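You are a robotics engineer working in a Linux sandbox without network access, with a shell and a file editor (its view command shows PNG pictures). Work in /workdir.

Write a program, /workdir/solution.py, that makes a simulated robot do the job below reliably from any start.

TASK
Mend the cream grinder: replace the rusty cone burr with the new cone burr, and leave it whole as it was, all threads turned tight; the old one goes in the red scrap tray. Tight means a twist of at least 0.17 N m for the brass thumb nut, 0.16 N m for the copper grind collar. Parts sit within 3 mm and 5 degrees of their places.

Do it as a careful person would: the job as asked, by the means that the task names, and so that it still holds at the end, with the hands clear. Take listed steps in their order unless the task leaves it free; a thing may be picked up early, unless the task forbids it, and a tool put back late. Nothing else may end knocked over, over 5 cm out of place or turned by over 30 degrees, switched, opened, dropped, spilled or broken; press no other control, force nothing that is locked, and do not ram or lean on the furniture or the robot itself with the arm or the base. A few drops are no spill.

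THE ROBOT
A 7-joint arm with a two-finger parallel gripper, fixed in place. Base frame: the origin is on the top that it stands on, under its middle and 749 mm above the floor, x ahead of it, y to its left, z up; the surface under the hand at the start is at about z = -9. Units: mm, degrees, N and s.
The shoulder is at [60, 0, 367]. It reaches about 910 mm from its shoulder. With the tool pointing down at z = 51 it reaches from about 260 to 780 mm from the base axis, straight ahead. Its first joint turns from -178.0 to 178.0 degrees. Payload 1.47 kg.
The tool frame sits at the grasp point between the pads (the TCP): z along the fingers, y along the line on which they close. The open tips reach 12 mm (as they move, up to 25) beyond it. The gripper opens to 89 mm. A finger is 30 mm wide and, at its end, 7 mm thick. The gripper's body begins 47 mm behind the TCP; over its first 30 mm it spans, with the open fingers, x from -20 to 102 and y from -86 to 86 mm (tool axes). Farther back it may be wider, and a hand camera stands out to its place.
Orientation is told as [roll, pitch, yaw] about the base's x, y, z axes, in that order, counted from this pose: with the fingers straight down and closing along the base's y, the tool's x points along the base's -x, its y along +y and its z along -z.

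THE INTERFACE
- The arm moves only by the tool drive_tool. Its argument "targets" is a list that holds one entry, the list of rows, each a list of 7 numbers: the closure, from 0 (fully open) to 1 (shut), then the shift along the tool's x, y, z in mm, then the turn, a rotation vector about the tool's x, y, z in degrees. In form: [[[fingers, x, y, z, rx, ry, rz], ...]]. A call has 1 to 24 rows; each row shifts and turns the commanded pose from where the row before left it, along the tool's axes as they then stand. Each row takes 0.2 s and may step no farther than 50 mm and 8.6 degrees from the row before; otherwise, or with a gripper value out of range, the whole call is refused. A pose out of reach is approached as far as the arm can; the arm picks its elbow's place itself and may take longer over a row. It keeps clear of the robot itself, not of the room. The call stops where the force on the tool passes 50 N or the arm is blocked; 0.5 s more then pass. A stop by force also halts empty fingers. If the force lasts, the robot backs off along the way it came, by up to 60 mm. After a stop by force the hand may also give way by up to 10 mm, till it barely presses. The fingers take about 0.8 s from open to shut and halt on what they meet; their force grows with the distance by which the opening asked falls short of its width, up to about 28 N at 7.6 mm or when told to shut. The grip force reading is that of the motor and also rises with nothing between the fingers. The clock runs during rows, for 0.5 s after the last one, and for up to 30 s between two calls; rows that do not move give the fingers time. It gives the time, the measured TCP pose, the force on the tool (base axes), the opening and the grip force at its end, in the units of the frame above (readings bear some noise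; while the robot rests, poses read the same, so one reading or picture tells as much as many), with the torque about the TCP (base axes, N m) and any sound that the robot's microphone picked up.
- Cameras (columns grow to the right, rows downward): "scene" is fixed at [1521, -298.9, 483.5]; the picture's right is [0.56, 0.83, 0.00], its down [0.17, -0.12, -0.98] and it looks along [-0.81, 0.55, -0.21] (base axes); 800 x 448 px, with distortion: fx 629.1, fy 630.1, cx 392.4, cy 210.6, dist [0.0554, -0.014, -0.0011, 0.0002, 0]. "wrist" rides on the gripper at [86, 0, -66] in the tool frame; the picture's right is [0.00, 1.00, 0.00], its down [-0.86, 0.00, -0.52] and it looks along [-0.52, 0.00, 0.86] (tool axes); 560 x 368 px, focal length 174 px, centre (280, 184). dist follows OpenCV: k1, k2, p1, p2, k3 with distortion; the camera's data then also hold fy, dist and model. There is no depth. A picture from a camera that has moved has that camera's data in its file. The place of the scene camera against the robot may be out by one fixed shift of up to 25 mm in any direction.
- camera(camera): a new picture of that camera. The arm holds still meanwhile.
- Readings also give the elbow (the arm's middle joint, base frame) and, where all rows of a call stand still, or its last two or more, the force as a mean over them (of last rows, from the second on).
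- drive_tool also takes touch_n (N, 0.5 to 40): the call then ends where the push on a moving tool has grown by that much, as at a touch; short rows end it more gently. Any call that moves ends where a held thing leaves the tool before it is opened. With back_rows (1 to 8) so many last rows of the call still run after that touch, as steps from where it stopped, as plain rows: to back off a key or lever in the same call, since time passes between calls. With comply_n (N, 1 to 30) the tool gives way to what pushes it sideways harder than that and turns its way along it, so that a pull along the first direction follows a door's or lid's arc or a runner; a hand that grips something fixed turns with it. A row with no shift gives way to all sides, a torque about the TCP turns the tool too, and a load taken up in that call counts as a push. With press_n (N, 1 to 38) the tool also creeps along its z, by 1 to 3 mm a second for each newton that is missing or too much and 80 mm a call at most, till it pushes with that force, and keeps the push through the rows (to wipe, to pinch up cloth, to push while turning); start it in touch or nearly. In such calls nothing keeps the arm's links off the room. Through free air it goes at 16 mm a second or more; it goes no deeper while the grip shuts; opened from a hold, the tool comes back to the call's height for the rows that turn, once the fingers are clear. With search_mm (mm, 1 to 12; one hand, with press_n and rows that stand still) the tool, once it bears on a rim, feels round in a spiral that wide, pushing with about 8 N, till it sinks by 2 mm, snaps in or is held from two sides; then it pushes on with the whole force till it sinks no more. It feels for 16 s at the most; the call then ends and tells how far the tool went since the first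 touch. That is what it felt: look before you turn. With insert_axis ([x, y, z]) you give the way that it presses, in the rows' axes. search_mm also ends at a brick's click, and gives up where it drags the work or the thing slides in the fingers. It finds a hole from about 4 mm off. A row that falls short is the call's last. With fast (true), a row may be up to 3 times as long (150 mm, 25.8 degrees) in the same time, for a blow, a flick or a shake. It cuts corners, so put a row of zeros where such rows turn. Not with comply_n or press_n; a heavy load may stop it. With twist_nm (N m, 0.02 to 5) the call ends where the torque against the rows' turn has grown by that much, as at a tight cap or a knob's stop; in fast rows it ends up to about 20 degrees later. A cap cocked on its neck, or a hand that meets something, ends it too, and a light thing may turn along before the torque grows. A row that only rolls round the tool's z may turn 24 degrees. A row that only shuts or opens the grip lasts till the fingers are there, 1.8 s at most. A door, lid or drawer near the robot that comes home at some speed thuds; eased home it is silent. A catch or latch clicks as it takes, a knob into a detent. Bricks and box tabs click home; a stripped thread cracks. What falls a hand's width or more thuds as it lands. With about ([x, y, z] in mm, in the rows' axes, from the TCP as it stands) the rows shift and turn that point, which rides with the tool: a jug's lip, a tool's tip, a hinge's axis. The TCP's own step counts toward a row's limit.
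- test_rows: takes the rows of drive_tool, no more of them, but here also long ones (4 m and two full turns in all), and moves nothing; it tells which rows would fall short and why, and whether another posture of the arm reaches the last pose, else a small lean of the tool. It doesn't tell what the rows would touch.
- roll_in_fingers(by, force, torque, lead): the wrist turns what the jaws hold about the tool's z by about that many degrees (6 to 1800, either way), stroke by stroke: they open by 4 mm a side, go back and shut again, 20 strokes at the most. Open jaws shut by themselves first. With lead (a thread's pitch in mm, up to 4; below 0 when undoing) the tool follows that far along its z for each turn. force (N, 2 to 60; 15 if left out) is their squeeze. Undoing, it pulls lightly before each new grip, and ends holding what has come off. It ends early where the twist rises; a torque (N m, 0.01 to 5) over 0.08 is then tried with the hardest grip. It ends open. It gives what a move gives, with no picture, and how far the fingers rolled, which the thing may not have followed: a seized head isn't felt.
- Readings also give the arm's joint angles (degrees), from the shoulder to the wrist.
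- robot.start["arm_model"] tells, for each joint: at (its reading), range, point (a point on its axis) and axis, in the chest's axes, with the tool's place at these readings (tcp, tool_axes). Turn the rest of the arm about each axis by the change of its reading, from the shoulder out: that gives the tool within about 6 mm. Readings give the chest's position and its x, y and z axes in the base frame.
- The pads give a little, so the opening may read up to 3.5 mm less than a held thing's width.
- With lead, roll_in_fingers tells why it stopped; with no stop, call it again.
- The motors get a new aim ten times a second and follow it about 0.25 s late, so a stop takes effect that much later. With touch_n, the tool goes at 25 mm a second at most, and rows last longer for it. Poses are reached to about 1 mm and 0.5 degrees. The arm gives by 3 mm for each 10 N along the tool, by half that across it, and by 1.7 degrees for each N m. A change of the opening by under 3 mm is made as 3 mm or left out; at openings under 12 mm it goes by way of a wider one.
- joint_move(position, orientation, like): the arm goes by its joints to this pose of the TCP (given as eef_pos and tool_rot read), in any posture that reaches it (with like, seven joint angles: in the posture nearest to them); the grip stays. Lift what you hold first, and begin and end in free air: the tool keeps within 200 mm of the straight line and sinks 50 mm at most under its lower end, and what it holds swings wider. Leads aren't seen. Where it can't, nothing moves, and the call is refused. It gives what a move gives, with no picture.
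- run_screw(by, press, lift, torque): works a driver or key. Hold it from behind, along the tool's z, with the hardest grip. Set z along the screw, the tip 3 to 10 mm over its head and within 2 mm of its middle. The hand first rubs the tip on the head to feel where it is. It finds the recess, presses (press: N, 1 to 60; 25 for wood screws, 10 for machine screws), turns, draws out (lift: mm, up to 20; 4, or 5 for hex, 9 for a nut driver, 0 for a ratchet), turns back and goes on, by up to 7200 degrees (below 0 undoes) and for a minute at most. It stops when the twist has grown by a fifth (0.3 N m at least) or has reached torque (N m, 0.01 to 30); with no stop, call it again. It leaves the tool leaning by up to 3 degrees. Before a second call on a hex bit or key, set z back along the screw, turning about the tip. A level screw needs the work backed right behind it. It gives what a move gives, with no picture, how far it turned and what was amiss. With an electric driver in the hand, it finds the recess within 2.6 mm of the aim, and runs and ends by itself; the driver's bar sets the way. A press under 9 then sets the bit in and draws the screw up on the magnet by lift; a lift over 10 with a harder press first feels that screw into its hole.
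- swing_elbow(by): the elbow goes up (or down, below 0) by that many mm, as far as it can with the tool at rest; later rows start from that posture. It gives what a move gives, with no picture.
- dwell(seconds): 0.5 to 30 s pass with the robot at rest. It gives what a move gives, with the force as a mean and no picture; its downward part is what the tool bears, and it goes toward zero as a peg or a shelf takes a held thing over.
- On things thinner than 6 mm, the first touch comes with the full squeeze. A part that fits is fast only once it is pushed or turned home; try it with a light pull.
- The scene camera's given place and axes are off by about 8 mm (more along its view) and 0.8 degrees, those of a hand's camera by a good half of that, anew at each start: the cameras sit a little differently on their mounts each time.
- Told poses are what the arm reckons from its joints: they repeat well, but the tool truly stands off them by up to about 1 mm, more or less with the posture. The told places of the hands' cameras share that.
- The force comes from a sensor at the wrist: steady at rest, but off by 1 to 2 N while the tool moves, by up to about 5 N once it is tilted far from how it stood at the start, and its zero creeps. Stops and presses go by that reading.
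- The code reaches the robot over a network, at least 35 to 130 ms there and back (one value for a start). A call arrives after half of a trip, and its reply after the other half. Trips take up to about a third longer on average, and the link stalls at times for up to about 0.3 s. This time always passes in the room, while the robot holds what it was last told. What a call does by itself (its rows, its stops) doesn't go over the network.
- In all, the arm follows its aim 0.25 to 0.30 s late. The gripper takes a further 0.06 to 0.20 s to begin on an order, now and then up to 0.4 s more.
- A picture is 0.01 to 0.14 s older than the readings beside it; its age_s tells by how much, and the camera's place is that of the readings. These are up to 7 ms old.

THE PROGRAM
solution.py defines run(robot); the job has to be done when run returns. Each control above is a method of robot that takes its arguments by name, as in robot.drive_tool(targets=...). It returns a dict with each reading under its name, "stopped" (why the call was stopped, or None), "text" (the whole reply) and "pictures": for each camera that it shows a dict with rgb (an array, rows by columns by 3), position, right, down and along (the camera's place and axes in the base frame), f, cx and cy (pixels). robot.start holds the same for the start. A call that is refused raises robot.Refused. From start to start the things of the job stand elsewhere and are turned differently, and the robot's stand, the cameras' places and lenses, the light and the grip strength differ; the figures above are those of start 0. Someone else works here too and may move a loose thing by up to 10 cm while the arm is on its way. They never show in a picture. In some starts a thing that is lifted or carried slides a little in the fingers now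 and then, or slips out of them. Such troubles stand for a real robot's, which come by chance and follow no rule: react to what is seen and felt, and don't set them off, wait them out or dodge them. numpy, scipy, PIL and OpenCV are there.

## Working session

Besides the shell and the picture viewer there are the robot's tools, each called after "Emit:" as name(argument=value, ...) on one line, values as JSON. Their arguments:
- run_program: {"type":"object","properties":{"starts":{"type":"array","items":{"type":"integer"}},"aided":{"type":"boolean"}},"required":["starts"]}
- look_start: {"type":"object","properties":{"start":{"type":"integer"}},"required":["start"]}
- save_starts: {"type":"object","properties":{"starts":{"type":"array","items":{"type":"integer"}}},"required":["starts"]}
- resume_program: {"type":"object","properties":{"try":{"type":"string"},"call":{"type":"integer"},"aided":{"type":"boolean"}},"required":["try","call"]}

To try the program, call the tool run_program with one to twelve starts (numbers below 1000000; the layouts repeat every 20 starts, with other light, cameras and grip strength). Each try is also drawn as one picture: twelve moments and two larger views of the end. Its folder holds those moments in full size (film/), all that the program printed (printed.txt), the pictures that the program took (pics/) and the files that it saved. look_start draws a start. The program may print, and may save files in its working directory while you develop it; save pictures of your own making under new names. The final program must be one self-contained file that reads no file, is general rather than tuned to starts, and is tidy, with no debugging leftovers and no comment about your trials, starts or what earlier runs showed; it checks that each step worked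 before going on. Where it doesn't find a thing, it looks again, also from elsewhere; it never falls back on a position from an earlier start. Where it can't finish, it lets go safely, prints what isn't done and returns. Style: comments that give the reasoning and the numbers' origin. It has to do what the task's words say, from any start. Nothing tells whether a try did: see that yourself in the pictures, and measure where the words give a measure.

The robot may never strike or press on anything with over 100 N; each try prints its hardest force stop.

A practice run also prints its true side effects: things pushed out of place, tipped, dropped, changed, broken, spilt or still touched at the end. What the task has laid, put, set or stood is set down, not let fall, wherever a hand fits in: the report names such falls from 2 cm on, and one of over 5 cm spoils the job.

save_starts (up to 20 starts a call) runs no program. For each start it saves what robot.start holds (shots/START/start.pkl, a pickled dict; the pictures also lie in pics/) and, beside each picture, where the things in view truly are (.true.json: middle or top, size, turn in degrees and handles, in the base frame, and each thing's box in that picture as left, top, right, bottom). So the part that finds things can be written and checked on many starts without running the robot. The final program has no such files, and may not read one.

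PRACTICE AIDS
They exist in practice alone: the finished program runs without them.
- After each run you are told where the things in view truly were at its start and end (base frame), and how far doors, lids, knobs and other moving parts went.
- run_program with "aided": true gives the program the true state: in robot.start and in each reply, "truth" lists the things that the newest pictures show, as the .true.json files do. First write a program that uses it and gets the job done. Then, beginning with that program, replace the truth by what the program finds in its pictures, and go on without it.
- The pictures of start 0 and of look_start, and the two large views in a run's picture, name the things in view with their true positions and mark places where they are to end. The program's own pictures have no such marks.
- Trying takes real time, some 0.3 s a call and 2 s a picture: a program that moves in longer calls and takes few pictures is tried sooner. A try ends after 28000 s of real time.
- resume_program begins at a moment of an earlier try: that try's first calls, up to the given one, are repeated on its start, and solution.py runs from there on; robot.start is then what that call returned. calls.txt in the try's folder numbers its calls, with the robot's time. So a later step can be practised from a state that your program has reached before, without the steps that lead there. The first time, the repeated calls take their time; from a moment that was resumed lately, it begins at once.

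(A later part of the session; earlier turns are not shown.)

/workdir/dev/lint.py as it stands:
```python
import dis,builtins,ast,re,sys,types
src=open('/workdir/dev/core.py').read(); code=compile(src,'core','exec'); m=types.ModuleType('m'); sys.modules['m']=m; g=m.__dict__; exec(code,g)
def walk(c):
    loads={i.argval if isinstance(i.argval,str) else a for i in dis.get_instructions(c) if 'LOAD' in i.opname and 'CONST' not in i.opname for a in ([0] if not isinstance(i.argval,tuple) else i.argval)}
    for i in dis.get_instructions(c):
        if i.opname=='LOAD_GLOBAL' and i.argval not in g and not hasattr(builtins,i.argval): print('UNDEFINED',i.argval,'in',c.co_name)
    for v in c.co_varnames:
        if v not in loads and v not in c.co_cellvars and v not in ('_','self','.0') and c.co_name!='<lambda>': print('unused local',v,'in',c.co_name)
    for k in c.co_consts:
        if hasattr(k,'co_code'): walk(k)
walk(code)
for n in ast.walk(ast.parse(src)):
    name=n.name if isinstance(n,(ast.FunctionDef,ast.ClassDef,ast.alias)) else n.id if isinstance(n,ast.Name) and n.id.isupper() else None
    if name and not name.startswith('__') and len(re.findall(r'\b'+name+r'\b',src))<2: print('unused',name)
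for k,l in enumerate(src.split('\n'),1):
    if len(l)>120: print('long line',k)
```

```bash
cd /workdir; sed -n 1650,2181p solution.py
```

```text
                outward = max(axes[:, 2] @ compass(azimuth(spot)), 0)
                found.append((abs(nod) + 1.3 * miss + 0.4 * rank + 40 * outward ** 2, p, axes))
        return [placing[1:] for placing in sorted(found, key=lambda placing: placing[0])]

    def set_down(self, p, axes):
        """Lower the held part until it stands, about where the TCP is at `p`, and let go."""
        arm, part = self.arm, self.held
        if not self.travel([(p + rise * UP, axes) for rise in (28, 45)], margin=0, onward=[(p - 4 * UP, axes)]):
            raise OutOfReach(f"there is no clear way to set the {part.name} down")
        in_the_air = self.lower(p - 20 * UP, 25)
        self.check_hold()
        if in_the_air:
            raise Trouble(f"there is nothing to bear the {part.name}")
        pose = self.in_hand.carried_by(at_height(arm.p, p[2]), arm.axes)
        self.bench.loose[part] = pose if pose.tilt > 3 else Pose.upright(pose.foot)
        self.let_go(min(max(arm.opening, part.width) + 34, FULL_OPENING), max(part.shape.height, 35))

    def peer_under(self, poses):
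        """Go near one of these tool poses, to where the camera sees past the held part to what is under it."""
        vantages = []
        for p, axes in poses:
            # From a slanted hand the camera looks straight down on the load, which hides much more.
            offsets = ([(50, 130, 0), (50, -130, 0), (65, 170, 60), (65, -170, 60)] if self.held.slant
                       else [(self.held.shape.radius + 25, 0, 0), (25, 0, 0)])
            ahead = unit(at_height(axes[:, 0], 0))
            easier = min(axes[:, 1], -axes[:, 1], key=lambda side: abs(level_distance(p + 130 * side, SHOULDER) - 450))
            vantages += [(p - back * ahead + aside * easier + rise * UP, axes) for back, aside, rise in offsets]
        return self.look() if self.travel(vantages) else None

    def holds_askew(self):
        """Whether the part in the fingers was picked up off its side."""
        return abs(angle_between(self.in_hand.axis, -UP) - self.held.slant) > 3

    def park(self):
        """Stand the held part on bare table near the grinder."""
        part, bench, planner, askew = self.held, self.bench, self.planner(), self.holds_askew()
        for spot in bench.free_spots(part.shape.radius + 42, 115, 150, bench.axis):
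            placings = self.placings(part, self.in_hand, spot, 0, 180 if askew else 2)
            placing = next((each for each in placings if planner.allows(*each, hand_points(part.gape))), None)
            view = placing and self.peer_under([(placing[0] + 40 * UP, placing[1])])
            if not view:
                continue
            view.mask(part.shape.surface(self.held_pose()))
            patch = spot + (part.shape.radius + 10) * lattice(*[np.linspace(-1, 1, 13)] * 2, [0])
            # Something may have been put there since the table was mapped.
            if TABLE_GREY.fits(view.colours(patch[view.sees(patch)]), bench.grey).mean() > 0.8:
                bench.spent.append(spot)
                self.set_down(*placing)
                del bench.spent[-1]
                if askew:  # it topples one way or the other as the fingers open
                    bench.lose(part, spot)
                return
        raise OutOfReach(f"there is no room to put the {part.name}")

    def grasps(self, part, pose):
        """Ways to pinch a part however it lies, best first, as (p, axes, width)."""
        level, found = unit(np.cross(UP, pose.axis + 1e-3 * EX)), []
        for around in range(0, 360, 15):
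            across = rot(pose.axis * around) @ level
            if abs(across[2]) > 0.4:
                continue
            along_axis = np.column_stack([np.cross(pose.axis, across), across, -pose.axis])
            for cost, slant, in_hand, width in part.holds:
                axes = along_axis @ rot(-EY * slant)
                leaning = angle_between(axes[:, 2], -UP)
                if leaning < 61:
                    # What the hand cannot make good by leaning when it puts the part down is left as tilt.
                    cost += leaning + 60 * abs(across[2]) + 1.2 * max(abs(slant) - 50, 0)
                    found.append((cost, pose.foot - axes @ in_hand.foot, axes, width))
        if abs(pose.axis[2]) < 0.3 and RANK[part] < RANK[PILE]:
            # The metal parts have flat ends. Taking one by those lets the hand lean out when it lies across the arm.
            length = part.shape.height
            for heading, nod, aside in lattice(bearing(level) + np.array([0, 180]), range(-50, 51, 5), (0, -7, 7)):
                axes = hand(heading) @ rot(EY * nod)
                on_pads = [aside or -8 * axes[2, 0], 0, tip_reach(length) - 4]  # best toward their lower corners
                found.append((200 + abs(nod) + 8 * abs(aside), pose.at(length / 2) - axes @ on_pads, axes, length))
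        return [(p, axes, width) for _, p, axes, width in sorted(found, key=lambda grasp: grasp[0])
                if abs(wrap(bearing(axes[:, 0]) - azimuth(pose.foot))) < 150]

    def shifts(self, part, pose, planner, spots, tilt, leeway, play=18, welcome=lambda spot, axis: True):
        """Grasps, each with a placing that leaves the part at about this tilt on one of the spots.

        The fingers come down `play` mm wider than the part. `welcome` may turn down a spot and a direction.
        """
        for p, axes, width in self.grasps(part, pose):
            in_hand = pose.seen_from(p, axes)
            if abs(angle_between(in_hand.axis, -UP) - tilt) > leeway + 60:
                continue
            hull = np.vstack([hand_points(width + play), hand_points(width + 8)])
            if planner.allows(p - 1.5 * UP, axes, hull) and planner.reaches(p + 70 * UP, axes):
                placings = (placing for spot in spots for placing in self.placings(part, in_hand, spot, tilt, leeway)
                            if welcome(spot, placing[1] @ in_hand.axis) and planner.allows(*placing, hull, 2.5))
                yield from ((p, axes, width, placing) for placing in islice(placings, 1))

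    def roomy_spots(self, part, room):
        """A few places for a part. The hand can lean furthest far from tall things and at middling reach."""
        near, room = self.bench.loose[part].foot, part.shape.radius + room
        return [spot for wishes in ((190, 70), (150, 70), (190, 150), (150, 150), (115, 150))
                for spot in self.bench.free_spots(room, *wishes, near, part)[:1]]

    def layings(self, part, planner, play, spots, leeway, scatter):
        """Shifts that lay a part down anew, so that it can be stood up next, even if it turns by `scatter`."""
        pose, tilt = self.bench.loose[part], min(part.lying[0], 100)

        @cache
        def can_be_stood(spot, yaw):
            return any(self.shifts(part, part.shape.resting(spot, tilt, yaw), planner, spots, 0, leeway))

        def welcome(spot, axis):
            anew = level_distance(spot, pose.foot) > 60 or angle_between(axis, pose.axis) > 20
            return anew and all(can_be_stood(tuple(spot), round(bearing(axis) + turn, -1)) for turn in scatter)

        return self.shifts(part, pose, planner, spots, tilt, 15, play, welcome)

    def plan_shift(self, wanted):
        """Ways to move a part; then ways to move the parts that lie against it; last, ways that are a tight fit."""
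        bench = self.bench
        gaps = {part: np.linalg.norm(pose.foot - bench.loose[wanted].foot) for part, pose in bench.loose.items()}
        nearby = sorted((part for part in gaps if gaps[part] < 100 and not part.pieces), key=gaps.get)
        for (play, slack), part in product(((18, 4), (8, 0)), nearby):
            pose, planner = bench.loose[part], self.planner(part, slack)
            # Picking a part up off its side takes more room than taking it upright.
            spots, wide_spots = self.roomy_spots(part, 45), self.roomy_spots(part, 85)
            for shifts in (self.shifts(part, pose, planner, spots, 0, part.steady, play),
                           self.layings(part, planner, play, wide_spots, 15, (0, -10, 10)),
                           self.layings(part, planner, play, wide_spots + spots, part.steady, (0,))):
                yield from ((part, pose, play, *shift) for shift in islice(shifts, 10))

    def shift(self, wanted):
        """Bring a part out onto open table, standing it up as far as one grip allows."""
        for part, pose, play, p, axes, width, placing in self.plan_shift(wanted):
            rises = 2 * part.shape.radius + np.array([5, 25, 70, 150])
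            if not self.travel([(p + rise * UP, axes) for rise in rises], width + play, margin=0, onward=[(p, axes)]):
                continue
            self.bench.lose(part, pose.foot)  # if the fingers miss it, it has to be looked for again
            if not self.lower(p, 6) and self.arm.p[2] > p[2] + 3:
                self.let_go(width + 25)
                raise Trouble(f"the fingers met something on the way to the {part.name}")
            self.shut_on(part, pose, width)
            self.lift_clear()
            self.set_down(*placing)
            self.examine(part, self.bench.loose[part].at(part.shape.height / 2))
            return
        raise OutOfReach(f"the {wanted.name} cannot be reached")

    def is_handy(self, part):
        """Whether a loose part stands upright and by itself where the hand can take it."""
        pose = self.bench.loose[part]
        return (pose.tilt < 7 and pose.foot[2] < self.bench.z + 30 and 250 < level_distance(pose.foot, SHOULDER) < 660
                and bool(self.grips(part, pose, self.sides(part))))

    def put_down_rest(self, part):
        """Put down whatever piece of a fallen pile has stayed in the fingers."""
        arm = self.arm
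        arm.fingers(0)
        if arm.opening > 6 and self.lower(arm.aim - 8 * UP, 8):  # there is one, and nothing bears it
            self.park()
            self.bench.lose(part, self.bench.loose[part].at(part.shape.height))
        else:
            self.let_go(FULL_OPENING)

    def make_handy(self, part):
        """Find a part if it is lost, and bring it to where and how it can be taken from above."""
        if self.held in self.bench.lost:
            self.put_down_rest(self.held)
        for _ in range(6):
            self.find(part)
            if part not in self.bench.loose or self.is_handy(part):
                return
            self.shift(part)
        raise Trouble(f"the {part.name} will not stand up")


# ---------------------------------------------------------------- the repair

WIND = 140.0  # how far the hand rolls to either side in a screwing stroke
COAXINGS = 4  # how often a part that sticks is helped before it is taken out again


class Mender(Handler):
    """Takes the grinder apart, swaps the burr and puts it together again."""

    def __init__(self, robot):
        super().__init__(robot)
        self.slots = 0.0  # the direction of the neck's two slots, against the grinder's yaw
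        self.idle_twist = 0.0  # what the torque sensor reads with the fingers open

    def sides_for(self, part, turning):
        """How the hand may be turned at the grinder: wound up for a thread, along the slots for the ring."""
        if part is RING:
            return [wrap(self.bench.yaw + self.slots - azimuth(self.bench.axis), 180)]
        return [turning * WIND] if part.pitch else self.sides(part)

    def over_grinder(self, part):
        """Go above the topmost part, wherever the grinder now is."""
        bench = self.bench
        for _ in range(3):
            if not self.hover(part, bench.seat(part), bench.stack_top(), self.sides_for(part, -1)):
                raise OutOfReach("the grinder cannot be reached")
            view = self.look()
            if self.sight_grinder(view):
                return view
            self.follow_grinder()
        raise Trouble("the grinder is not as it was left")

    def regrip(self, part, wound, rise):
        """Let go of a threaded part that stands `rise` over its seat, roll the hand back and grip again."""
        arm, pose = self.arm, Pose.upright(self.bench.seat(part).at(rise))
        goal, axes = part.grip(pose, azimuth(pose.foot) - wound)
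        self.held, self.bench.fitted[part] = None, rise
        arm.fingers(part.width + 12)
        arm.roll(wound - arm.wound, sink=arm.aim[2] - goal[2])
        if level_distance(goal, arm.aim) > 0.9 or angle_between(arm.aim_axes[:, 2], -UP) > 0.7:
            arm.move(goal, axes)
        self.idle_twist = arm.twist
        self.shut_on(part, pose)

    def comes_away(self):
        """A light pull, which tells a part that is loose from one that its thread holds."""
        free = self.arm.move(self.arm.aim + 6 * UP, pace=1, touch_n=4)
        self.check_hold()
        return free

    def unscrew(self, part):
        arm, rise = self.arm, self.bench.fitted[part]
        if rise > 1:  # a part that has dropped onto its thread binds until it has been turned in a little
            arm.roll(23, part.pitch, pace=12, twist_nm=0.08)
        for _ in range(14):
            wound = arm.wound
            arm.roll(-WIND - wound, part.pitch)
            rise = min(rise + part.pitch * (wound - arm.wound) / 360, part.thread)
            if self.comes_away():
                return
            self.regrip(part, WIND, rise)
        self.let_go(part.gape)
        raise Trouble(f"the {part.name} does not come off")

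    def take_fitted(self, part):
        bench = self.bench
        view = self.over_grinder(part)
        tabs = self.tab_bearing(view, bench.seat(part)) if part is RING else None
        if tabs is not None:
            self.slots = wrap(tabs - bench.yaw, 180)
        self.grip(part, Pose.upright(bench.seat(part).at(bench.fitted[part])))
        if part.pitch:
            self.unscrew(part)
        return True

    def take(self, part):
        """End with the part in the fingers, held from above and clear of everything."""
        if self.held is part and self.holds_askew():
            self.park()
        for _ in range(5):
            if self.held is part:
                return
            self.make_handy(part)
            if self.take_fitted(part) if part in self.bench.fitted else self.take_loose(part):
                self.lift_clear()
        raise Trouble(f"the {part.name} cannot be got hold of")

    def take_off(self, part):
        if part in self.bench.lost:
            self.make_handy(part)
        if part not in self.bench.loose or level_distance(self.bench.loose[part].foot, self.bench.axis) < 110:
            self.take(part)
            taken_from = -self.arm.wound
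            self.park()
            if part.slant:
                self.way_back = (-self.arm.wound, taken_from)

    def in_tray(self, part):
        origin, yaw = self.bench.panels["tray"]
        if part not in self.bench.loose:
            return False
        middle = (self.bench.loose[part].at(part.shape.height / 2) - origin) @ rot(UP * yaw)
        return bool((abs(middle[:2]) < np.array(TRAY_SIZE) / 2 - 10).all())

    def sight_tray(self):
        """See where the tray is now, first from short of its last place and then from further off."""
        bench = self.bench
        origin = bench.panels["tray"][0]
        view = self.look_at(origin - 70 * compass(azimuth(origin)), 170, 0)
        if not (view and bench.find_panel("tray", [view])):
            del bench.panels["tray"]
            bench.views = []
            bench.take_in(self.look_round(origin, 300))
            self.find_panels()

    def scrap(self, part):
        """Stand the old burr in the middle of the tray."""
        bench = self.bench
        self.find(part)
        if self.in_tray(part):
            return
        self.take(part)
        self.sight_tray()
        planner, hull = self.planner(), hand_points(part.width + 34)
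        middle = bench.panels["tray"][0] + TRAY_FLOOR * UP
        for p, axes in self.placings(part, self.in_hand, middle, leeway=part.steady):
            if planner.allows(p, axes, hull) and planner.allows(p + 45 * UP, axes, hull):
                self.set_down(p, axes)
                self.examine(part, bench.loose[part].at(part.shape.height / 2))
                if not self.in_tray(part):
                    raise Trouble(f"the {part.name} is not in the tray")
                return
        raise OutOfReach("the scrap tray cannot be reached")

    def check_scrap(self, part):
        """See that the old burr is still in the tray, and put it back if it is not."""
        self.sight_tray()
        if part in self.bench.loose:
            self.examine(part, self.bench.loose[part].at(part.shape.height / 2))
        self.scrap(part)

    def allow_for_slide(self, slide):
        if slide and abs(slide) > 1.4:  # less than that is within the camera's error
            self.in_hand = Pose(self.in_hand.at(-slide), self.in_hand.axis)

    def offer(self, part):
        """Bring the held part over its seat. The TCP's place when the part is home."""
        arm, bench = self.arm, self.bench
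        for _ in range(3):
            above = at_height(bench.axis, bench.stack_top() + 25)
            view = self.peer_under([(above - axes @ self.in_hand.foot, axes)
                                    for _, axes in self.grips(part, bench.seat(part), self.sides_for(part, 1))])
            if not view:
                self.park()  # with empty fingers the arm can change its posture
                raise OutOfReach("the grinder cannot be reached")
            self.allow_for_slide(self.sight_held(view))
            if not self.sight_grinder(view, 3 if part.slant else 0):  # a view from far aside is less exact
                self.follow_grinder()
                continue
            turn = wrap(bench.yaw + self.slots - arm.heading - self.tabs, 180) if part is RING else 0
            axes = part.grip(bench.seat(part), arm.heading + turn)[1]
            home = bench.seat(part).foot - axes @ self.in_hand.foot
            clear = home[2] + bench.stack_top() + 20 - bench.seat(part).foot[2]
            arm.move(at_height(home, max(arm.aim[2], clear)), axes, pace=20)
            self.check_hold()
            return home
        raise Trouble("the grinder is not as it was left")

    def coax(self, part, attempt):
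        """Help a part that has stopped short: by light pushes, and after those by feeling round."""
        arm, still, down = self.arm, [np.zeros(6)] * 4, (-self.arm.aim_axes[2]).tolist()
        if attempt == COAXINGS - 1:
            arm.drive(still, press_n=7, search_mm=3, insert_axis=down)
        elif part is RING and attempt != 1:  # rocking lets its tabs find the slots
            arm.drive(still + [np.r_[np.zeros(5), turn] for turn in [1.0] * 4 + [-1.0] * 8 + [1.0] * 4], press_n=4)
        else:  # a chamfer pushes the part toward the middle, and the hand goes with that
            idle = arm.force
            arm.drive(still, press_n=5 + attempt, insert_axis=down)
            aside = at_height(arm.force - idle, 0)
            arm.move(arm.aim + 1.5 * UP + unit(aside) * (np.linalg.norm(aside) > 1))
        self.lower(arm.aim - 45 * UP, 45)
        self.check_hold()

    def insert(self, part):
        """Lower the held part onto its seat, or onto the start of its thread."""
        bench = self.bench
        home = self.offer(part)
        rest = bench.seat(part).foot[2] + part.thread
        self.lower(home - 9 * UP, bench.stack_top() - bench.seat(part).foot[2] + 14)
        if abs(self.held_pose().foot[2] - rest) < 1.4:
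            return
        self.check_hold()
        for attempt in range(COAXINGS + 1):
            self.allow_for_slide(self.sight_held(self.look()))
            if self.held_pose().foot[2] - rest < 2.2:  # whatever it can catch on is at least 3 mm higher
                return
            if attempt < COAXINGS:
                self.coax(part, attempt)
        # It may sit askew in the fingers by now, so it is stood down to be taken afresh.
        self.lift_clear()
        self.park()
        raise Trouble(f"the {part.name} does not go into its place")

    def run_down(self, part):
        """Turn a part down its thread until the twist begins to rise."""
        arm, turned, caught = self.arm, 0.0, False
        for _ in range(14):
            if not caught:
                arm.move(arm.aim - 1.2 * UP)  # about 3 N, so that the thread takes
            wound = arm.wound
            arm.roll(WIND - wound, part.pitch, pace=12, twist_nm=0.08)
            turned += arm.wound - wound
            rise = max(part.thread - part.pitch * turned / 360, 0)
            # Knurls shifting on the pads can end a stroke too, so an early stop counts only if it comes again.
            if "torque" in arm.stopped and (rise < 0.3 * part.pitch or arm.wound - wound < 40):
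                return rise
            caught = caught or not self.comes_away()
            if not caught:
                turned, rise = 0.0, part.thread
                self.lower(arm.aim - 12 * UP, 12)
            self.regrip(part, -WIND, rise)
        return None

    def tighten(self, part):
        """Turn by small steps, reading the twist at rest, to well over what is asked.

        A stop by twist is no use here: the hand springs back after it and would undo the thread.
        """
        for margin in (1.6, 1.3, 1.15):  # a weak grip slides round before the full twist, and then less has to do
            self.regrip(part, -30, 0)
            for _ in range(24):
                self.arm.roll(3, part.pitch, rest=1)
                if self.arm.twist - self.idle_twist > margin * part.tight:
                    return True
        return False

    def sits_right(self, part, views):
        """Whether the pictures show the part level and down on its seat."""
        bench = self.bench
        bench.forget(part)
        seat, below = bench.seat(part), [bench.stack()]
        shifts = np.arange(-2, 12, 0.7)[:, None] * UP
        pose = Pose.upright(seat.foot + shifts[part.shape.agreement(seat, views, shifts, 0.7, below).argmax()])
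        pose = part.shape.refine(pose, views, [0.5 * EX, 0.5 * EY, 2 * UP], [EX, EY], below)
        score = part.shape.agreement(pose, views, around=below)[0]
        bench.fitted[part] = 0.0
        return (score > PART_SCORE and is_whole(part, pose, views, bench.grey)
                and np.linalg.norm(pose.foot - seat.foot) < 2.5 and pose.tilt < 4)

    def fit(self, part):
        arm, bench = self.arm, self.bench
        self.make_handy(part)
        if part in bench.fitted and not part.pitch:  # it has been found in its place
            return
        self.take(part)
        self.insert(part)
        bench.fitted[part] = part.thread
        left = self.run_down(part) if part.pitch else 0
        # A thread that binds with half of it still to go is crossed, and must not be forced.
        fast = not part.pitch or left is not None and left < part.thread / 2 and self.tighten(part)
        self.let_go(part.gape, bench.stack_top() + 40 - arm.p[2])
        if not fast:
            raise Trouble(f"the {part.name} does not screw down")
        view, top = self.look(), at_height(bench.axis, bench.stack_top())
        self.sight_grinder(view)
        if not (self.sits_right(part, [view]) or self.sits_right(part, self.look_round(top, 50))):
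            bench.axis = at_height(top, bench.z)  # a part that sits askew is no guide to the axis
            bench.lose(part, top)
            raise Trouble(f"the {part.name} does not sit right")

    def persist(self, step, *part):
        """Do a step, and when it goes wrong, go at it again from how things then are."""
        for tries_left in reversed(range(4)):
            try:
                return step(*part)
            except Trouble as trouble:
                if not tries_left:
                    raise
                print(f"Trying again: {trouble}.")
                if part and part[0] in self.bench.loose and not self.held:
                    self.bench.lose(part[0], self.bench.loose[part[0]].foot)

    def fetch(self, part):
        """Find the spare and, if the arm can get at it yet, stand it in easy reach."""
        if self.held:
            self.park()
        if part not in self.bench.lost and part not in self.bench.loose:
            self.bench.lose(part, self.bench.panels.get("card", [self.bench.axis])[0])
        try:
            self.make_handy(part)
        except OutOfReach:  # there will be more room for the forearm once the grinder is apart
            if self.held:
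                raise

    def withdraw(self):
        """Put down whatever is in the fingers, and lift the hand clear."""
        arm = self.arm
        if self.held:
            try:
                self.park()
            except Trouble:
                if self.held:  # whatever is under it will have to do
                    self.lower(at_height(arm.aim, self.bench.z), 40)
                    self.let_go(FULL_OPENING)
        if self.bench:
            self.travel([(at_height(self.bench.axis, self.OVERHEAD), hand(azimuth(self.bench.axis)))])

    def uncover(self, part):
        """Find a piece of the pile, and lift it off any piece that it still rides on and hides."""
        bench = self.bench
        if self.held:
            self.park()
        self.find(part)
        if part in bench.loose and part.shape.surface(bench.loose[part])[:, 2].min() > bench.z + 30:
            rim = bench.loose[part].at(8)  # each piece plugs this deep into the next
            bench.lost.update((piece, rim) for piece in PILE.pieces if piece in bench.lost)
            self.make_handy(part)

    def piecemeal(self, steps):
        """The steps that are left, with the pile's pieces found from the top down and handled one by one."""
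        bench = self.bench
        near = bench.loose[PILE].foot if PILE in bench.loose else bench.lost.get(PILE, bench.axis)
        bench.forget(PILE)
        bench.lost.update(dict.fromkeys(PILE.pieces, near))
        spelt_out = [("find the {}", self.uncover, piece) for piece in reversed(PILE.pieces)]
        for words, step, part in steps:
            pieces = part.pieces[::-1] if step == self.take_off else part.pieces
            spelt_out += [(words, step, piece) for piece in pieces or [part]]
        return spelt_out

    def mend(self):
        """Work through the repair as far as it goes. What is left undone, in words."""
        steps = [("find the grinder and the scrap tray", self.survey),
                 ("find the {}", self.fetch, NEW),  # before anything is taken apart
                 *[("take off the {}", self.take_off, part) for part in reversed(COVERING)],
                 ("put the {} in the scrap tray", self.scrap, RUSTY),
                 *[("fit the {}", self.fit, part) for part in (NEW, *COVERING)],
                 ("see that the {} is still in the tray", self.check_scrap, RUSTY)]
        while steps:
            try:
                self.persist(*steps[0][1:])
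                del steps[0]
            except Trouble as trouble:
                if steps[0][-1] is not PILE or self.held:
                    print(f"Giving up: {trouble}.")
                    break
                print(f"Going on piece by piece: {trouble}.")
                steps = self.piecemeal(steps)
        undone = [words.format(*(each.name for each in part)) for words, _, *part in steps]
        try:
            self.persist(self.withdraw)
        except Trouble:
            undone.append("lift the hand clear")
        return undone


def run(robot):
    undone = Mender(robot).mend()
    print(f"Not done: {'; '.join(undone)}." if undone else "The grinder is mended.")
```

Emit:
run_program(starts=[136,137,138,139,140,141,142,143,153,154,159,170], aided=false)

```text
start 136: the program ran to its end; ended at 985 s after 474 calls; force stops 0; side effects: none; picture: runs/077_start136/film.png
truly, at the start (base frame, mm): cream grinder middle [213.0, 432.0, 90.0], turned -97.0 degrees; new cone burr middle [307.0, 267.0, 26.0], turned 39.0 degrees; dosing hopper middle [232.0, 430.0, 189.0], turned -97.0 degrees; bellows middle [232.0, 430.0, 225.0], turned -97.0 degrees; bellows lid middle [232.0, 430.0, 253.0], turned -97.0 degrees; copper grind collar middle [232.0, 430.0, 159.0], turned -97.0 degrees; red scrap tray top [179.0, 718.0, 3.0], turned -89.0 degrees; grinder leaflet middle [538.0, 157.0, 131.0], turned -69.0 degrees; spare part card middle [289.0, 249.0, 11.0], turned -72.0 degrees
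truly, at the end (base frame, mm): cream grinder middle [213.0, 432.0, 90.0], turned -97.0 degrees; dosing hopper middle [233.0, 430.0, 189.0], turned -97.0 degrees; bellows middle [233.0, 430.0, 225.0], turned -97.0 degrees; bellows lid middle [233.0, 430.0, 253.0], turned -97.0 degrees; copper grind collar middle [232.0, 430.0, 159.0], turned -50.0 degrees; rusty cone burr middle [178.0, 721.0, 18.0], turned -77.0 degrees; red scrap tray top [179.0, 718.0, 3.0], turned -89.0 degrees; spare part card middle [288.0, 249.0, 11.0], turned -71.0 degrees
truly, parts that move: brown cake box lid turns from 90 (shut) to 0 (open) degrees: 0 at the start, 0 to 0 on the way, 0 at the end; brown cake box lid flap turns from 90 (shut) to 0 (open) degrees: 0 at the start, 0 to 0 on the way, 0 at the end
Trying again: the rusty cone burr slipped out of the fingers.
Trying again: the new cone burr slipped out of the fingers.
Trying again: the ring burr slipped out of the fingers.
The grinder is mended.

start 137: the program ran to its end; ended at 803 s after 387 calls; force stops 0; side effects: none; picture: runs/077_start137/film.png
truly, at the start (base frame, mm): cream grinder middle [508.0, -201.0, 82.0], turned -102.0 degrees; new cone burr middle [692.0, -400.0, 18.0], turned -71.0 degrees; dosing hopper middle [527.0, -205.0, 182.0], turned -102.0 degrees; bellows middle [527.0, -205.0, 217.0], turned -102.0 degrees; bellows lid middle [527.0, -205.0, 246.0], turned -102.0 degrees; copper grind collar middle [527.0, -205.0, 151.0], turned -102.0 degrees; red scrap tray top [483.0, 38.0, -5.0], turned -76.0 degrees
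truly, at the end (base frame, mm): cream grinder middle [508.0, -201.0, 82.0], turned -102.0 degrees; dosing hopper middle [527.0, -206.0, 182.0], turned -101.0 degrees; bellows middle [527.0, -206.0, 217.0], turned -101.0 degrees; bellows lid middle [527.0, -206.0, 246.0], turned -101.0 degrees; copper grind collar middle [527.0, -205.0, 151.0], turned -56.0 degrees; rusty cone burr middle [485.0, 36.0, 10.0], turned -72.0 degrees; red scrap tray top [483.0, 38.0, -5.0], turned -76.0 degrees
The grinder is mended.

start 138: the program ran to its end; ended at 840 s after 421 calls; force stops 0; side effects: none; picture: runs/077_start138/film.png
truly, at the start (base frame, mm): cream grinder middle [504.0, 108.0, 91.0], turned 1.0 degrees; new cone burr middle [720.0, 249.0, 27.0], turned -97.0 degrees; dosing hopper middle [504.0, 127.0, 190.0], turned 1.0 degrees; bellows middle [504.0, 127.0, 226.0], turned 1.0 degrees; bellows lid middle [504.0, 127.0, 254.0], turned 1.0 degrees; copper grind collar middle [504.0, 127.0, 160.0], turned 1.0 degrees; red scrap tray top [292.0, 321.0, 4.0], turned 19.0 degrees
truly, at the end (base frame, mm): cream grinder middle [504.0, 108.0, 91.0], turned 1.0 degrees; dosing hopper middle [504.0, 127.0, 190.0], turned 1.0 degrees; bellows middle [504.0, 127.0, 226.0], turned 1.0 degrees; bellows lid middle [504.0, 127.0, 254.0], turned 1.0 degrees; copper grind collar middle [504.0, 127.0, 160.0], turned -7.0 degrees; rusty cone burr middle [292.0, 319.0, 19.0], turned 38.0 degrees; red scrap tray top [292.0, 321.0, 4.0], turned 19.0 degrees
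The grinder is mended.

start 139: the program ran to its end; ended at 861 s after 418 calls; force stops 0; side effects: none; picture: runs/077_start139/film.png
truly, at the start (base frame, mm): cream grinder middle [412.0, 292.0, 84.0], turned 43.0 degrees; new cone burr middle [550.0, 528.0, 6.0], turned -141.0 degrees; dosing hopper middle [399.0, 306.0, 184.0], turned 43.0 degrees; bellows middle [399.0, 306.0, 220.0], turned 43.0 degrees; bellows lid middle [399.0, 306.0, 248.0], turned 43.0 degrees; copper grind collar middle [399.0, 306.0, 154.0], turned 43.0 degrees; red scrap tray top [199.0, 463.0, -3.0], turned 17.0 degrees
truly, at the end (base frame, mm): cream grinder middle [412.0, 292.0, 84.0], turned 43.0 degrees; dosing hopper middle [400.0, 306.0, 184.0], turned 44.0 degrees; bellows middle [400.0, 306.0, 220.0], turned 44.0 degrees; bellows lid middle [399.0, 307.0, 248.0], turned 43.0 degrees; copper grind collar middle [399.0, 306.0, 154.0], turned 83.0 degrees; rusty cone burr middle [201.0, 463.0, 12.0], turned 74.0 degrees; red scrap tray top [199.0, 463.0, -3.0], turned 17.0 degrees
Trying again: the new cone burr slipped out of the fingers.
The grinder is mended.

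start 140: the program ran to its end; ended at 834 s after 415 calls; force stops 0; side effects: none; picture: runs/077_start140/film.png
truly, at the start (base frame, mm): cream grinder middle [425.0, 297.0, 85.0], turned 13.0 degrees; new cone burr middle [512.0, 444.0, 7.0], turned -77.0 degrees; dosing hopper middle [421.0, 316.0, 185.0], turned 13.0 degrees; bellows middle [421.0, 316.0, 221.0], turned 13.0 degrees; bellows lid middle [421.0, 316.0, 249.0], turned 13.0 degrees; copper grind collar middle [421.0, 316.0, 155.0], turned 13.0 degrees; red scrap tray top [134.0, 395.0, -2.0], turned 29.0 degrees
truly, at the end (base frame, mm): cream grinder middle [426.0, 297.0, 85.0], turned 13.0 degrees; dosing hopper middle [422.0, 316.0, 185.0], turned 13.0 degrees; bellows middle [422.0, 316.0, 221.0], turned 13.0 degrees; bellows lid middle [422.0, 316.0, 249.0], turned 13.0 degrees; copper grind collar middle [421.0, 316.0, 155.0], turned 58.0 degrees; rusty cone burr middle [135.0, 394.0, 13.0], turned 56.0 degrees; red scrap tray top [134.0, 395.0, -2.0], turned 29.0 degrees; spare part card middle [604.0, 428.0, 6.0], turned 7.0 degrees
truly, parts that move: brown cake box front wall turns from 90 (shut) to 0 (open) degrees: -0 at the start, -0 to -0 on the way, -0 at the end; brown cake box wall top turns from 90 (shut) to 0 (open) degrees: -0 at the start, -0 to -0 on the way, -0 at the end; brown cake box inner wall turns from 90 (shut) to 0 (open) degrees: 0 at the start, 0 to 0 on the way, 0 at the end
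The grinder is mended.

start 141: the program ran to its end; ended at 816 s after 407 calls; force stops 0; side effects: none; picture: runs/077_start141/film.png
truly, at the start (base frame, mm): cream grinder middle [428.0, 367.0, 85.0], turned 14.0 degrees; new cone burr middle [686.0, 389.0, 6.0], turned -103.0 degrees; dosing hopper middle [423.0, 386.0, 185.0], turned 14.0 degrees; bellows middle [423.0, 386.0, 220.0], turned 14.0 degrees; bellows lid middle [423.0, 386.0, 249.0], turned 14.0 degrees; copper grind collar middle [423.0, 386.0, 154.0], turned 14.0 degrees; red scrap tray top [189.0, 397.0, -2.0], turned 32.0 degrees
truly, at the end (base frame, mm): cream grinder middle [428.0, 368.0, 85.0], turned 14.0 degrees; dosing hopper middle [423.0, 387.0, 185.0], turned 15.0 degrees; bellows middle [423.0, 387.0, 220.0], turned 15.0 degrees; bellows lid middle [423.0, 387.0, 249.0], turned 15.0 degrees; copper grind collar middle [423.0, 386.0, 154.0], turned 61.0 degrees; rusty cone burr middle [187.0, 398.0, 13.0], turned 41.0 degrees; red scrap tray top [189.0, 397.0, -2.0], turned 32.0 degrees; spare part card middle [604.0, 425.0, 6.0], turned -22.0 degrees
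The grinder is mended.

start 142: the program ran to its end; ended at 746 s after 386 calls; force stops 0; side effects: none; picture: runs/077_start142/film.png
truly, at the start (base frame, mm): cream grinder middle [252.0, 375.0, 88.0], turned -37.0 degrees; new cone burr middle [372.0, 189.0, 24.0], turned 11.0 degrees; dosing hopper middle [264.0, 390.0, 188.0], turned -37.0 degrees; bellows middle [264.0, 390.0, 223.0], turned -37.0 degrees; bellows lid middle [264.0, 390.0, 252.0], turned -37.0 degrees; copper grind collar middle [264.0, 390.0, 157.0], turned -37.0 degrees; red scrap tray top [188.0, 692.0, 1.0], turned -55.0 degrees
truly, at the end (base frame, mm): cream grinder middle [252.0, 375.0, 88.0], turned -37.0 degrees; dosing hopper middle [264.0, 390.0, 188.0], turned 3.0 degrees; bellows middle [264.0, 390.0, 223.0], turned 3.0 degrees; bellows lid middle [264.0, 390.0, 252.0], turned 3.0 degrees; copper grind collar middle [264.0, 390.0, 157.0], turned -15.0 degrees; rusty cone burr middle [191.0, 691.0, 16.0], turned -21.0 degrees; red scrap tray top [188.0, 692.0, 1.0], turned -55.0 degrees; spare part card middle [363.0, 220.0, 9.0], turned -74.0 degrees
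Trying again: there is no clear way to set the hopper with its bellows and lid down.
The grinder is mended.

start 143: the program ran to its end; ended at 737 s after 361 calls; force stops 0; side effects: none; picture: runs/077_start143/film.png
truly, at the start (base frame, mm): cream grinder middle [392.0, 447.0, 90.0], turned 22.0 degrees; new cone burr middle [562.0, 369.0, 26.0], turned 63.0 degrees; dosing hopper middle [385.0, 464.0, 189.0], turned 22.0 degrees; bellows middle [385.0, 464.0, 225.0], turned 22.0 degrees; bellows lid middle [385.0, 464.0, 253.0], turned 22.0 degrees; copper grind collar middle [385.0, 464.0, 159.0], turned 22.0 degrees; red scrap tray top [158.0, 438.0, 3.0], turned 13.0 degrees; red scrap tray middle [158.0, 438.0, 11.0], turned 13.0 degrees
truly, at the end (base frame, mm): cream grinder middle [392.0, 446.0, 90.0], turned 22.0 degrees; dosing hopper middle [386.0, 464.0, 189.0], turned 21.0 degrees; bellows middle [386.0, 464.0, 225.0], turned 21.0 degrees; bellows lid middle [386.0, 464.0, 253.0], turned 21.0 degrees; copper grind collar middle [385.0, 464.0, 159.0], turned 65.0 degrees; rusty cone burr middle [156.0, 439.0, 18.0], turned 45.0 degrees; red scrap tray top [158.0, 438.0, 3.0], turned 13.0 degrees; red t-shirt middle [344.0, 668.0, 21.0], its own corners (two of the hem, then the upper outer ends) [[369.0, 619.0, 2.0], [337.0, 672.0, 0.0], [404.0, 703.0, 0.0], [230.0, 620.0, 0.0]], the middle of its top edge [307.0, 712.0, 1.0], 22% lying open
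The grinder is mended.

start 153: the program ran to its end; ended at 757 s after 368 calls; force stops 0; side effects: none; picture: runs/077_start153/film.png
truly, at the start (base frame, mm): cream grinder middle [487.0, -168.0, 82.0], turned -143.0 degrees; new cone burr middle [311.0, -298.0, 18.0], turned 145.0 degrees; dosing hopper middle [498.0, -183.0, 182.0], turned -143.0 degrees; bellows middle [498.0, -183.0, 217.0], turned -143.0 degrees; bellows lid middle [498.0, -183.0, 246.0], turned -143.0 degrees; copper grind collar middle [498.0, -183.0, 151.0], turned -143.0 degrees; red scrap tray top [681.0, -8.0, -5.0], turned -130.0 degrees; grinder leaflet middle [258.0, -529.0, 124.0], turned -159.0 degrees
truly, at the end (base frame, mm): cream grinder middle [487.0, -168.0, 82.0], turned -143.0 degrees; dosing hopper middle [498.0, -184.0, 182.0], turned -143.0 degrees; bellows middle [498.0, -184.0, 217.0], turned -143.0 degrees; bellows lid middle [498.0, -184.0, 246.0], turned -143.0 degrees; copper grind collar middle [498.0, -184.0, 151.0], turned -163.0 degrees; rusty cone burr middle [680.0, -8.0, 10.0], turned -120.0 degrees; red scrap tray top [681.0, -8.0, -5.0], turned -130.0 degrees
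The grinder is mended.

start 154: the program ran to its end; ended at 842 s after 419 calls; force stops 0; side effects: none; picture: runs/077_start154/film.png
truly, at the start (base frame, mm): cream grinder middle [481.0, 149.0, 86.0], turned -103.0 degrees; new cone burr middle [400.0, -175.0, 7.0], turned -4.0 degrees; dosing hopper middle [500.0, 144.0, 186.0], turned -103.0 degrees; bellows middle [500.0, 144.0, 221.0], turned -103.0 degrees; bellows lid middle [500.0, 144.0, 250.0], turned -103.0 degrees; copper grind collar middle [500.0, 144.0, 155.0], turned -103.0 degrees; red scrap tray top [709.0, 229.0, -1.0], turned -124.0 degrees; spare part card middle [387.0, -100.0, 7.0], turned -159.0 degrees
truly, at the end (base frame, mm): cream grinder middle [482.0, 149.0, 86.0], turned -103.0 degrees; dosing hopper middle [501.0, 145.0, 186.0], turned -104.0 degrees; bellows middle [501.0, 145.0, 221.0], turned -104.0 degrees; bellows lid middle [501.0, 145.0, 250.0], turned -104.0 degrees; copper grind collar middle [500.0, 144.0, 155.0], turned -58.0 degrees; rusty cone burr middle [709.0, 228.0, 14.0], turned -100.0 degrees; red scrap tray top [709.0, 229.0, -1.0], turned -124.0 degrees
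The grinder is mended.

start 159: the program ran to its end; ended at 1023 s after 474 calls; force stops 0; side effects: none; picture: runs/077_start159/film.png
truly, at the start (base frame, mm): cream grinder middle [412.0, 292.0, 85.0], turned 43.0 degrees; new cone burr middle [550.0, 528.0, 6.0], turned -141.0 degrees; dosing hopper middle [399.0, 306.0, 185.0], turned 43.0 degrees; bellows middle [399.0, 306.0, 220.0], turned 43.0 degrees; bellows lid middle [399.0, 306.0, 249.0], turned 43.0 degrees; copper grind collar middle [399.0, 306.0, 154.0], turned 43.0 degrees; red scrap tray top [199.0, 463.0, -2.0], turned 17.0 degrees
truly, at the end (base frame, mm): cream grinder middle [412.0, 292.0, 85.0], turned 43.0 degrees; dosing hopper middle [399.0, 306.0, 185.0], turned 44.0 degrees; bellows middle [399.0, 306.0, 220.0], turned 44.0 degrees; bellows lid middle [399.0, 306.0, 249.0], turned 44.0 degrees; copper grind collar middle [399.0, 306.0, 154.0], turned 88.0 degrees; rusty cone burr middle [201.0, 463.0, 13.0], turned 78.0 degrees; red scrap tray top [199.0, 463.0, -2.0], turned 17.0 degrees
Trying again: the new cone burr slipped out of the fingers.
Trying again: the new cone burr slipped out of the fingers.
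The grinder is mended.

start 170: the program ran to its end; ended at 754 s after 377 calls; force stops 0; side effects: none; picture: runs/077_start170/film.png
truly, at the start (base frame, mm): cream grinder middle [465.0, 227.0, 81.0], turned -38.0 degrees; new cone burr middle [741.0, 162.0, 3.0], turned 13.0 degrees; dosing hopper middle [477.0, 242.0, 181.0], turned -38.0 degrees; bellows middle [477.0, 242.0, 217.0], turned -38.0 degrees; bellows lid middle [477.0, 242.0, 245.0], turned -38.0 degrees; copper grind collar middle [477.0, 242.0, 151.0], turned -38.0 degrees; red scrap tray top [278.0, 260.0, -6.0], turned -23.0 degrees
truly, at the end (base frame, mm): cream grinder middle [465.0, 227.0, 81.0], turned -38.0 degrees; dosing hopper middle [478.0, 242.0, 181.0], turned -37.0 degrees; bellows middle [478.0, 242.0, 217.0], turned -37.0 degrees; bellows lid middle [478.0, 242.0, 245.0], turned -37.0 degrees; copper grind collar middle [477.0, 242.0, 151.0], turned 8.0 degrees; rusty cone burr middle [280.0, 258.0, 9.0], turned -18.0 degrees; red scrap tray top [278.0, 260.0, -6.0], turned -23.0 degrees; red scrap tray middle [278.0, 260.0, 3.0], turned -23.0 degrees
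The grinder is mended.
```

```bash
cd /workdir; head -5 runs/077_start138/calls.txt | cut -c1-300; for s in 138 153 137; do echo == $s; grep -n 'twist_nm' runs/077_start$s/calls.txt | cut -c1-200; done; cat dev/build.sh; ls dev/x_*.py
```

```text
1 4.0 s joint_move
2 4.1 s camera
3 6.1 s drive_tool
4 6.2 s camera
5 8.2 s drive_tool
== 138
== 153
== 137
#!/bin/bash
# core.py = all sources; solution.py = all sources + optional extra files
cd /workdir/dev && cat src/[0-9]*.py > core.py
if [ "$1" != "core" ]; then cat core.py "$@" > ../solution.py; fi
python3 lint.py
dev/x_bel.py
dev/x_bel2.py
dev/x_burr.py
dev/x_drop.py
dev/x_drop2.py
dev/x_drop3.py
dev/x_droppile.py
dev/x_droppile2.py
dev/x_el.py
dev/x_end.py
dev/x_extra.py
dev/x_mast.py
dev/x_pile.py
dev/x_probe.py
dev/x_rel.py
dev/x_slip.py
dev/x_stop.py
dev/x_test.py
```

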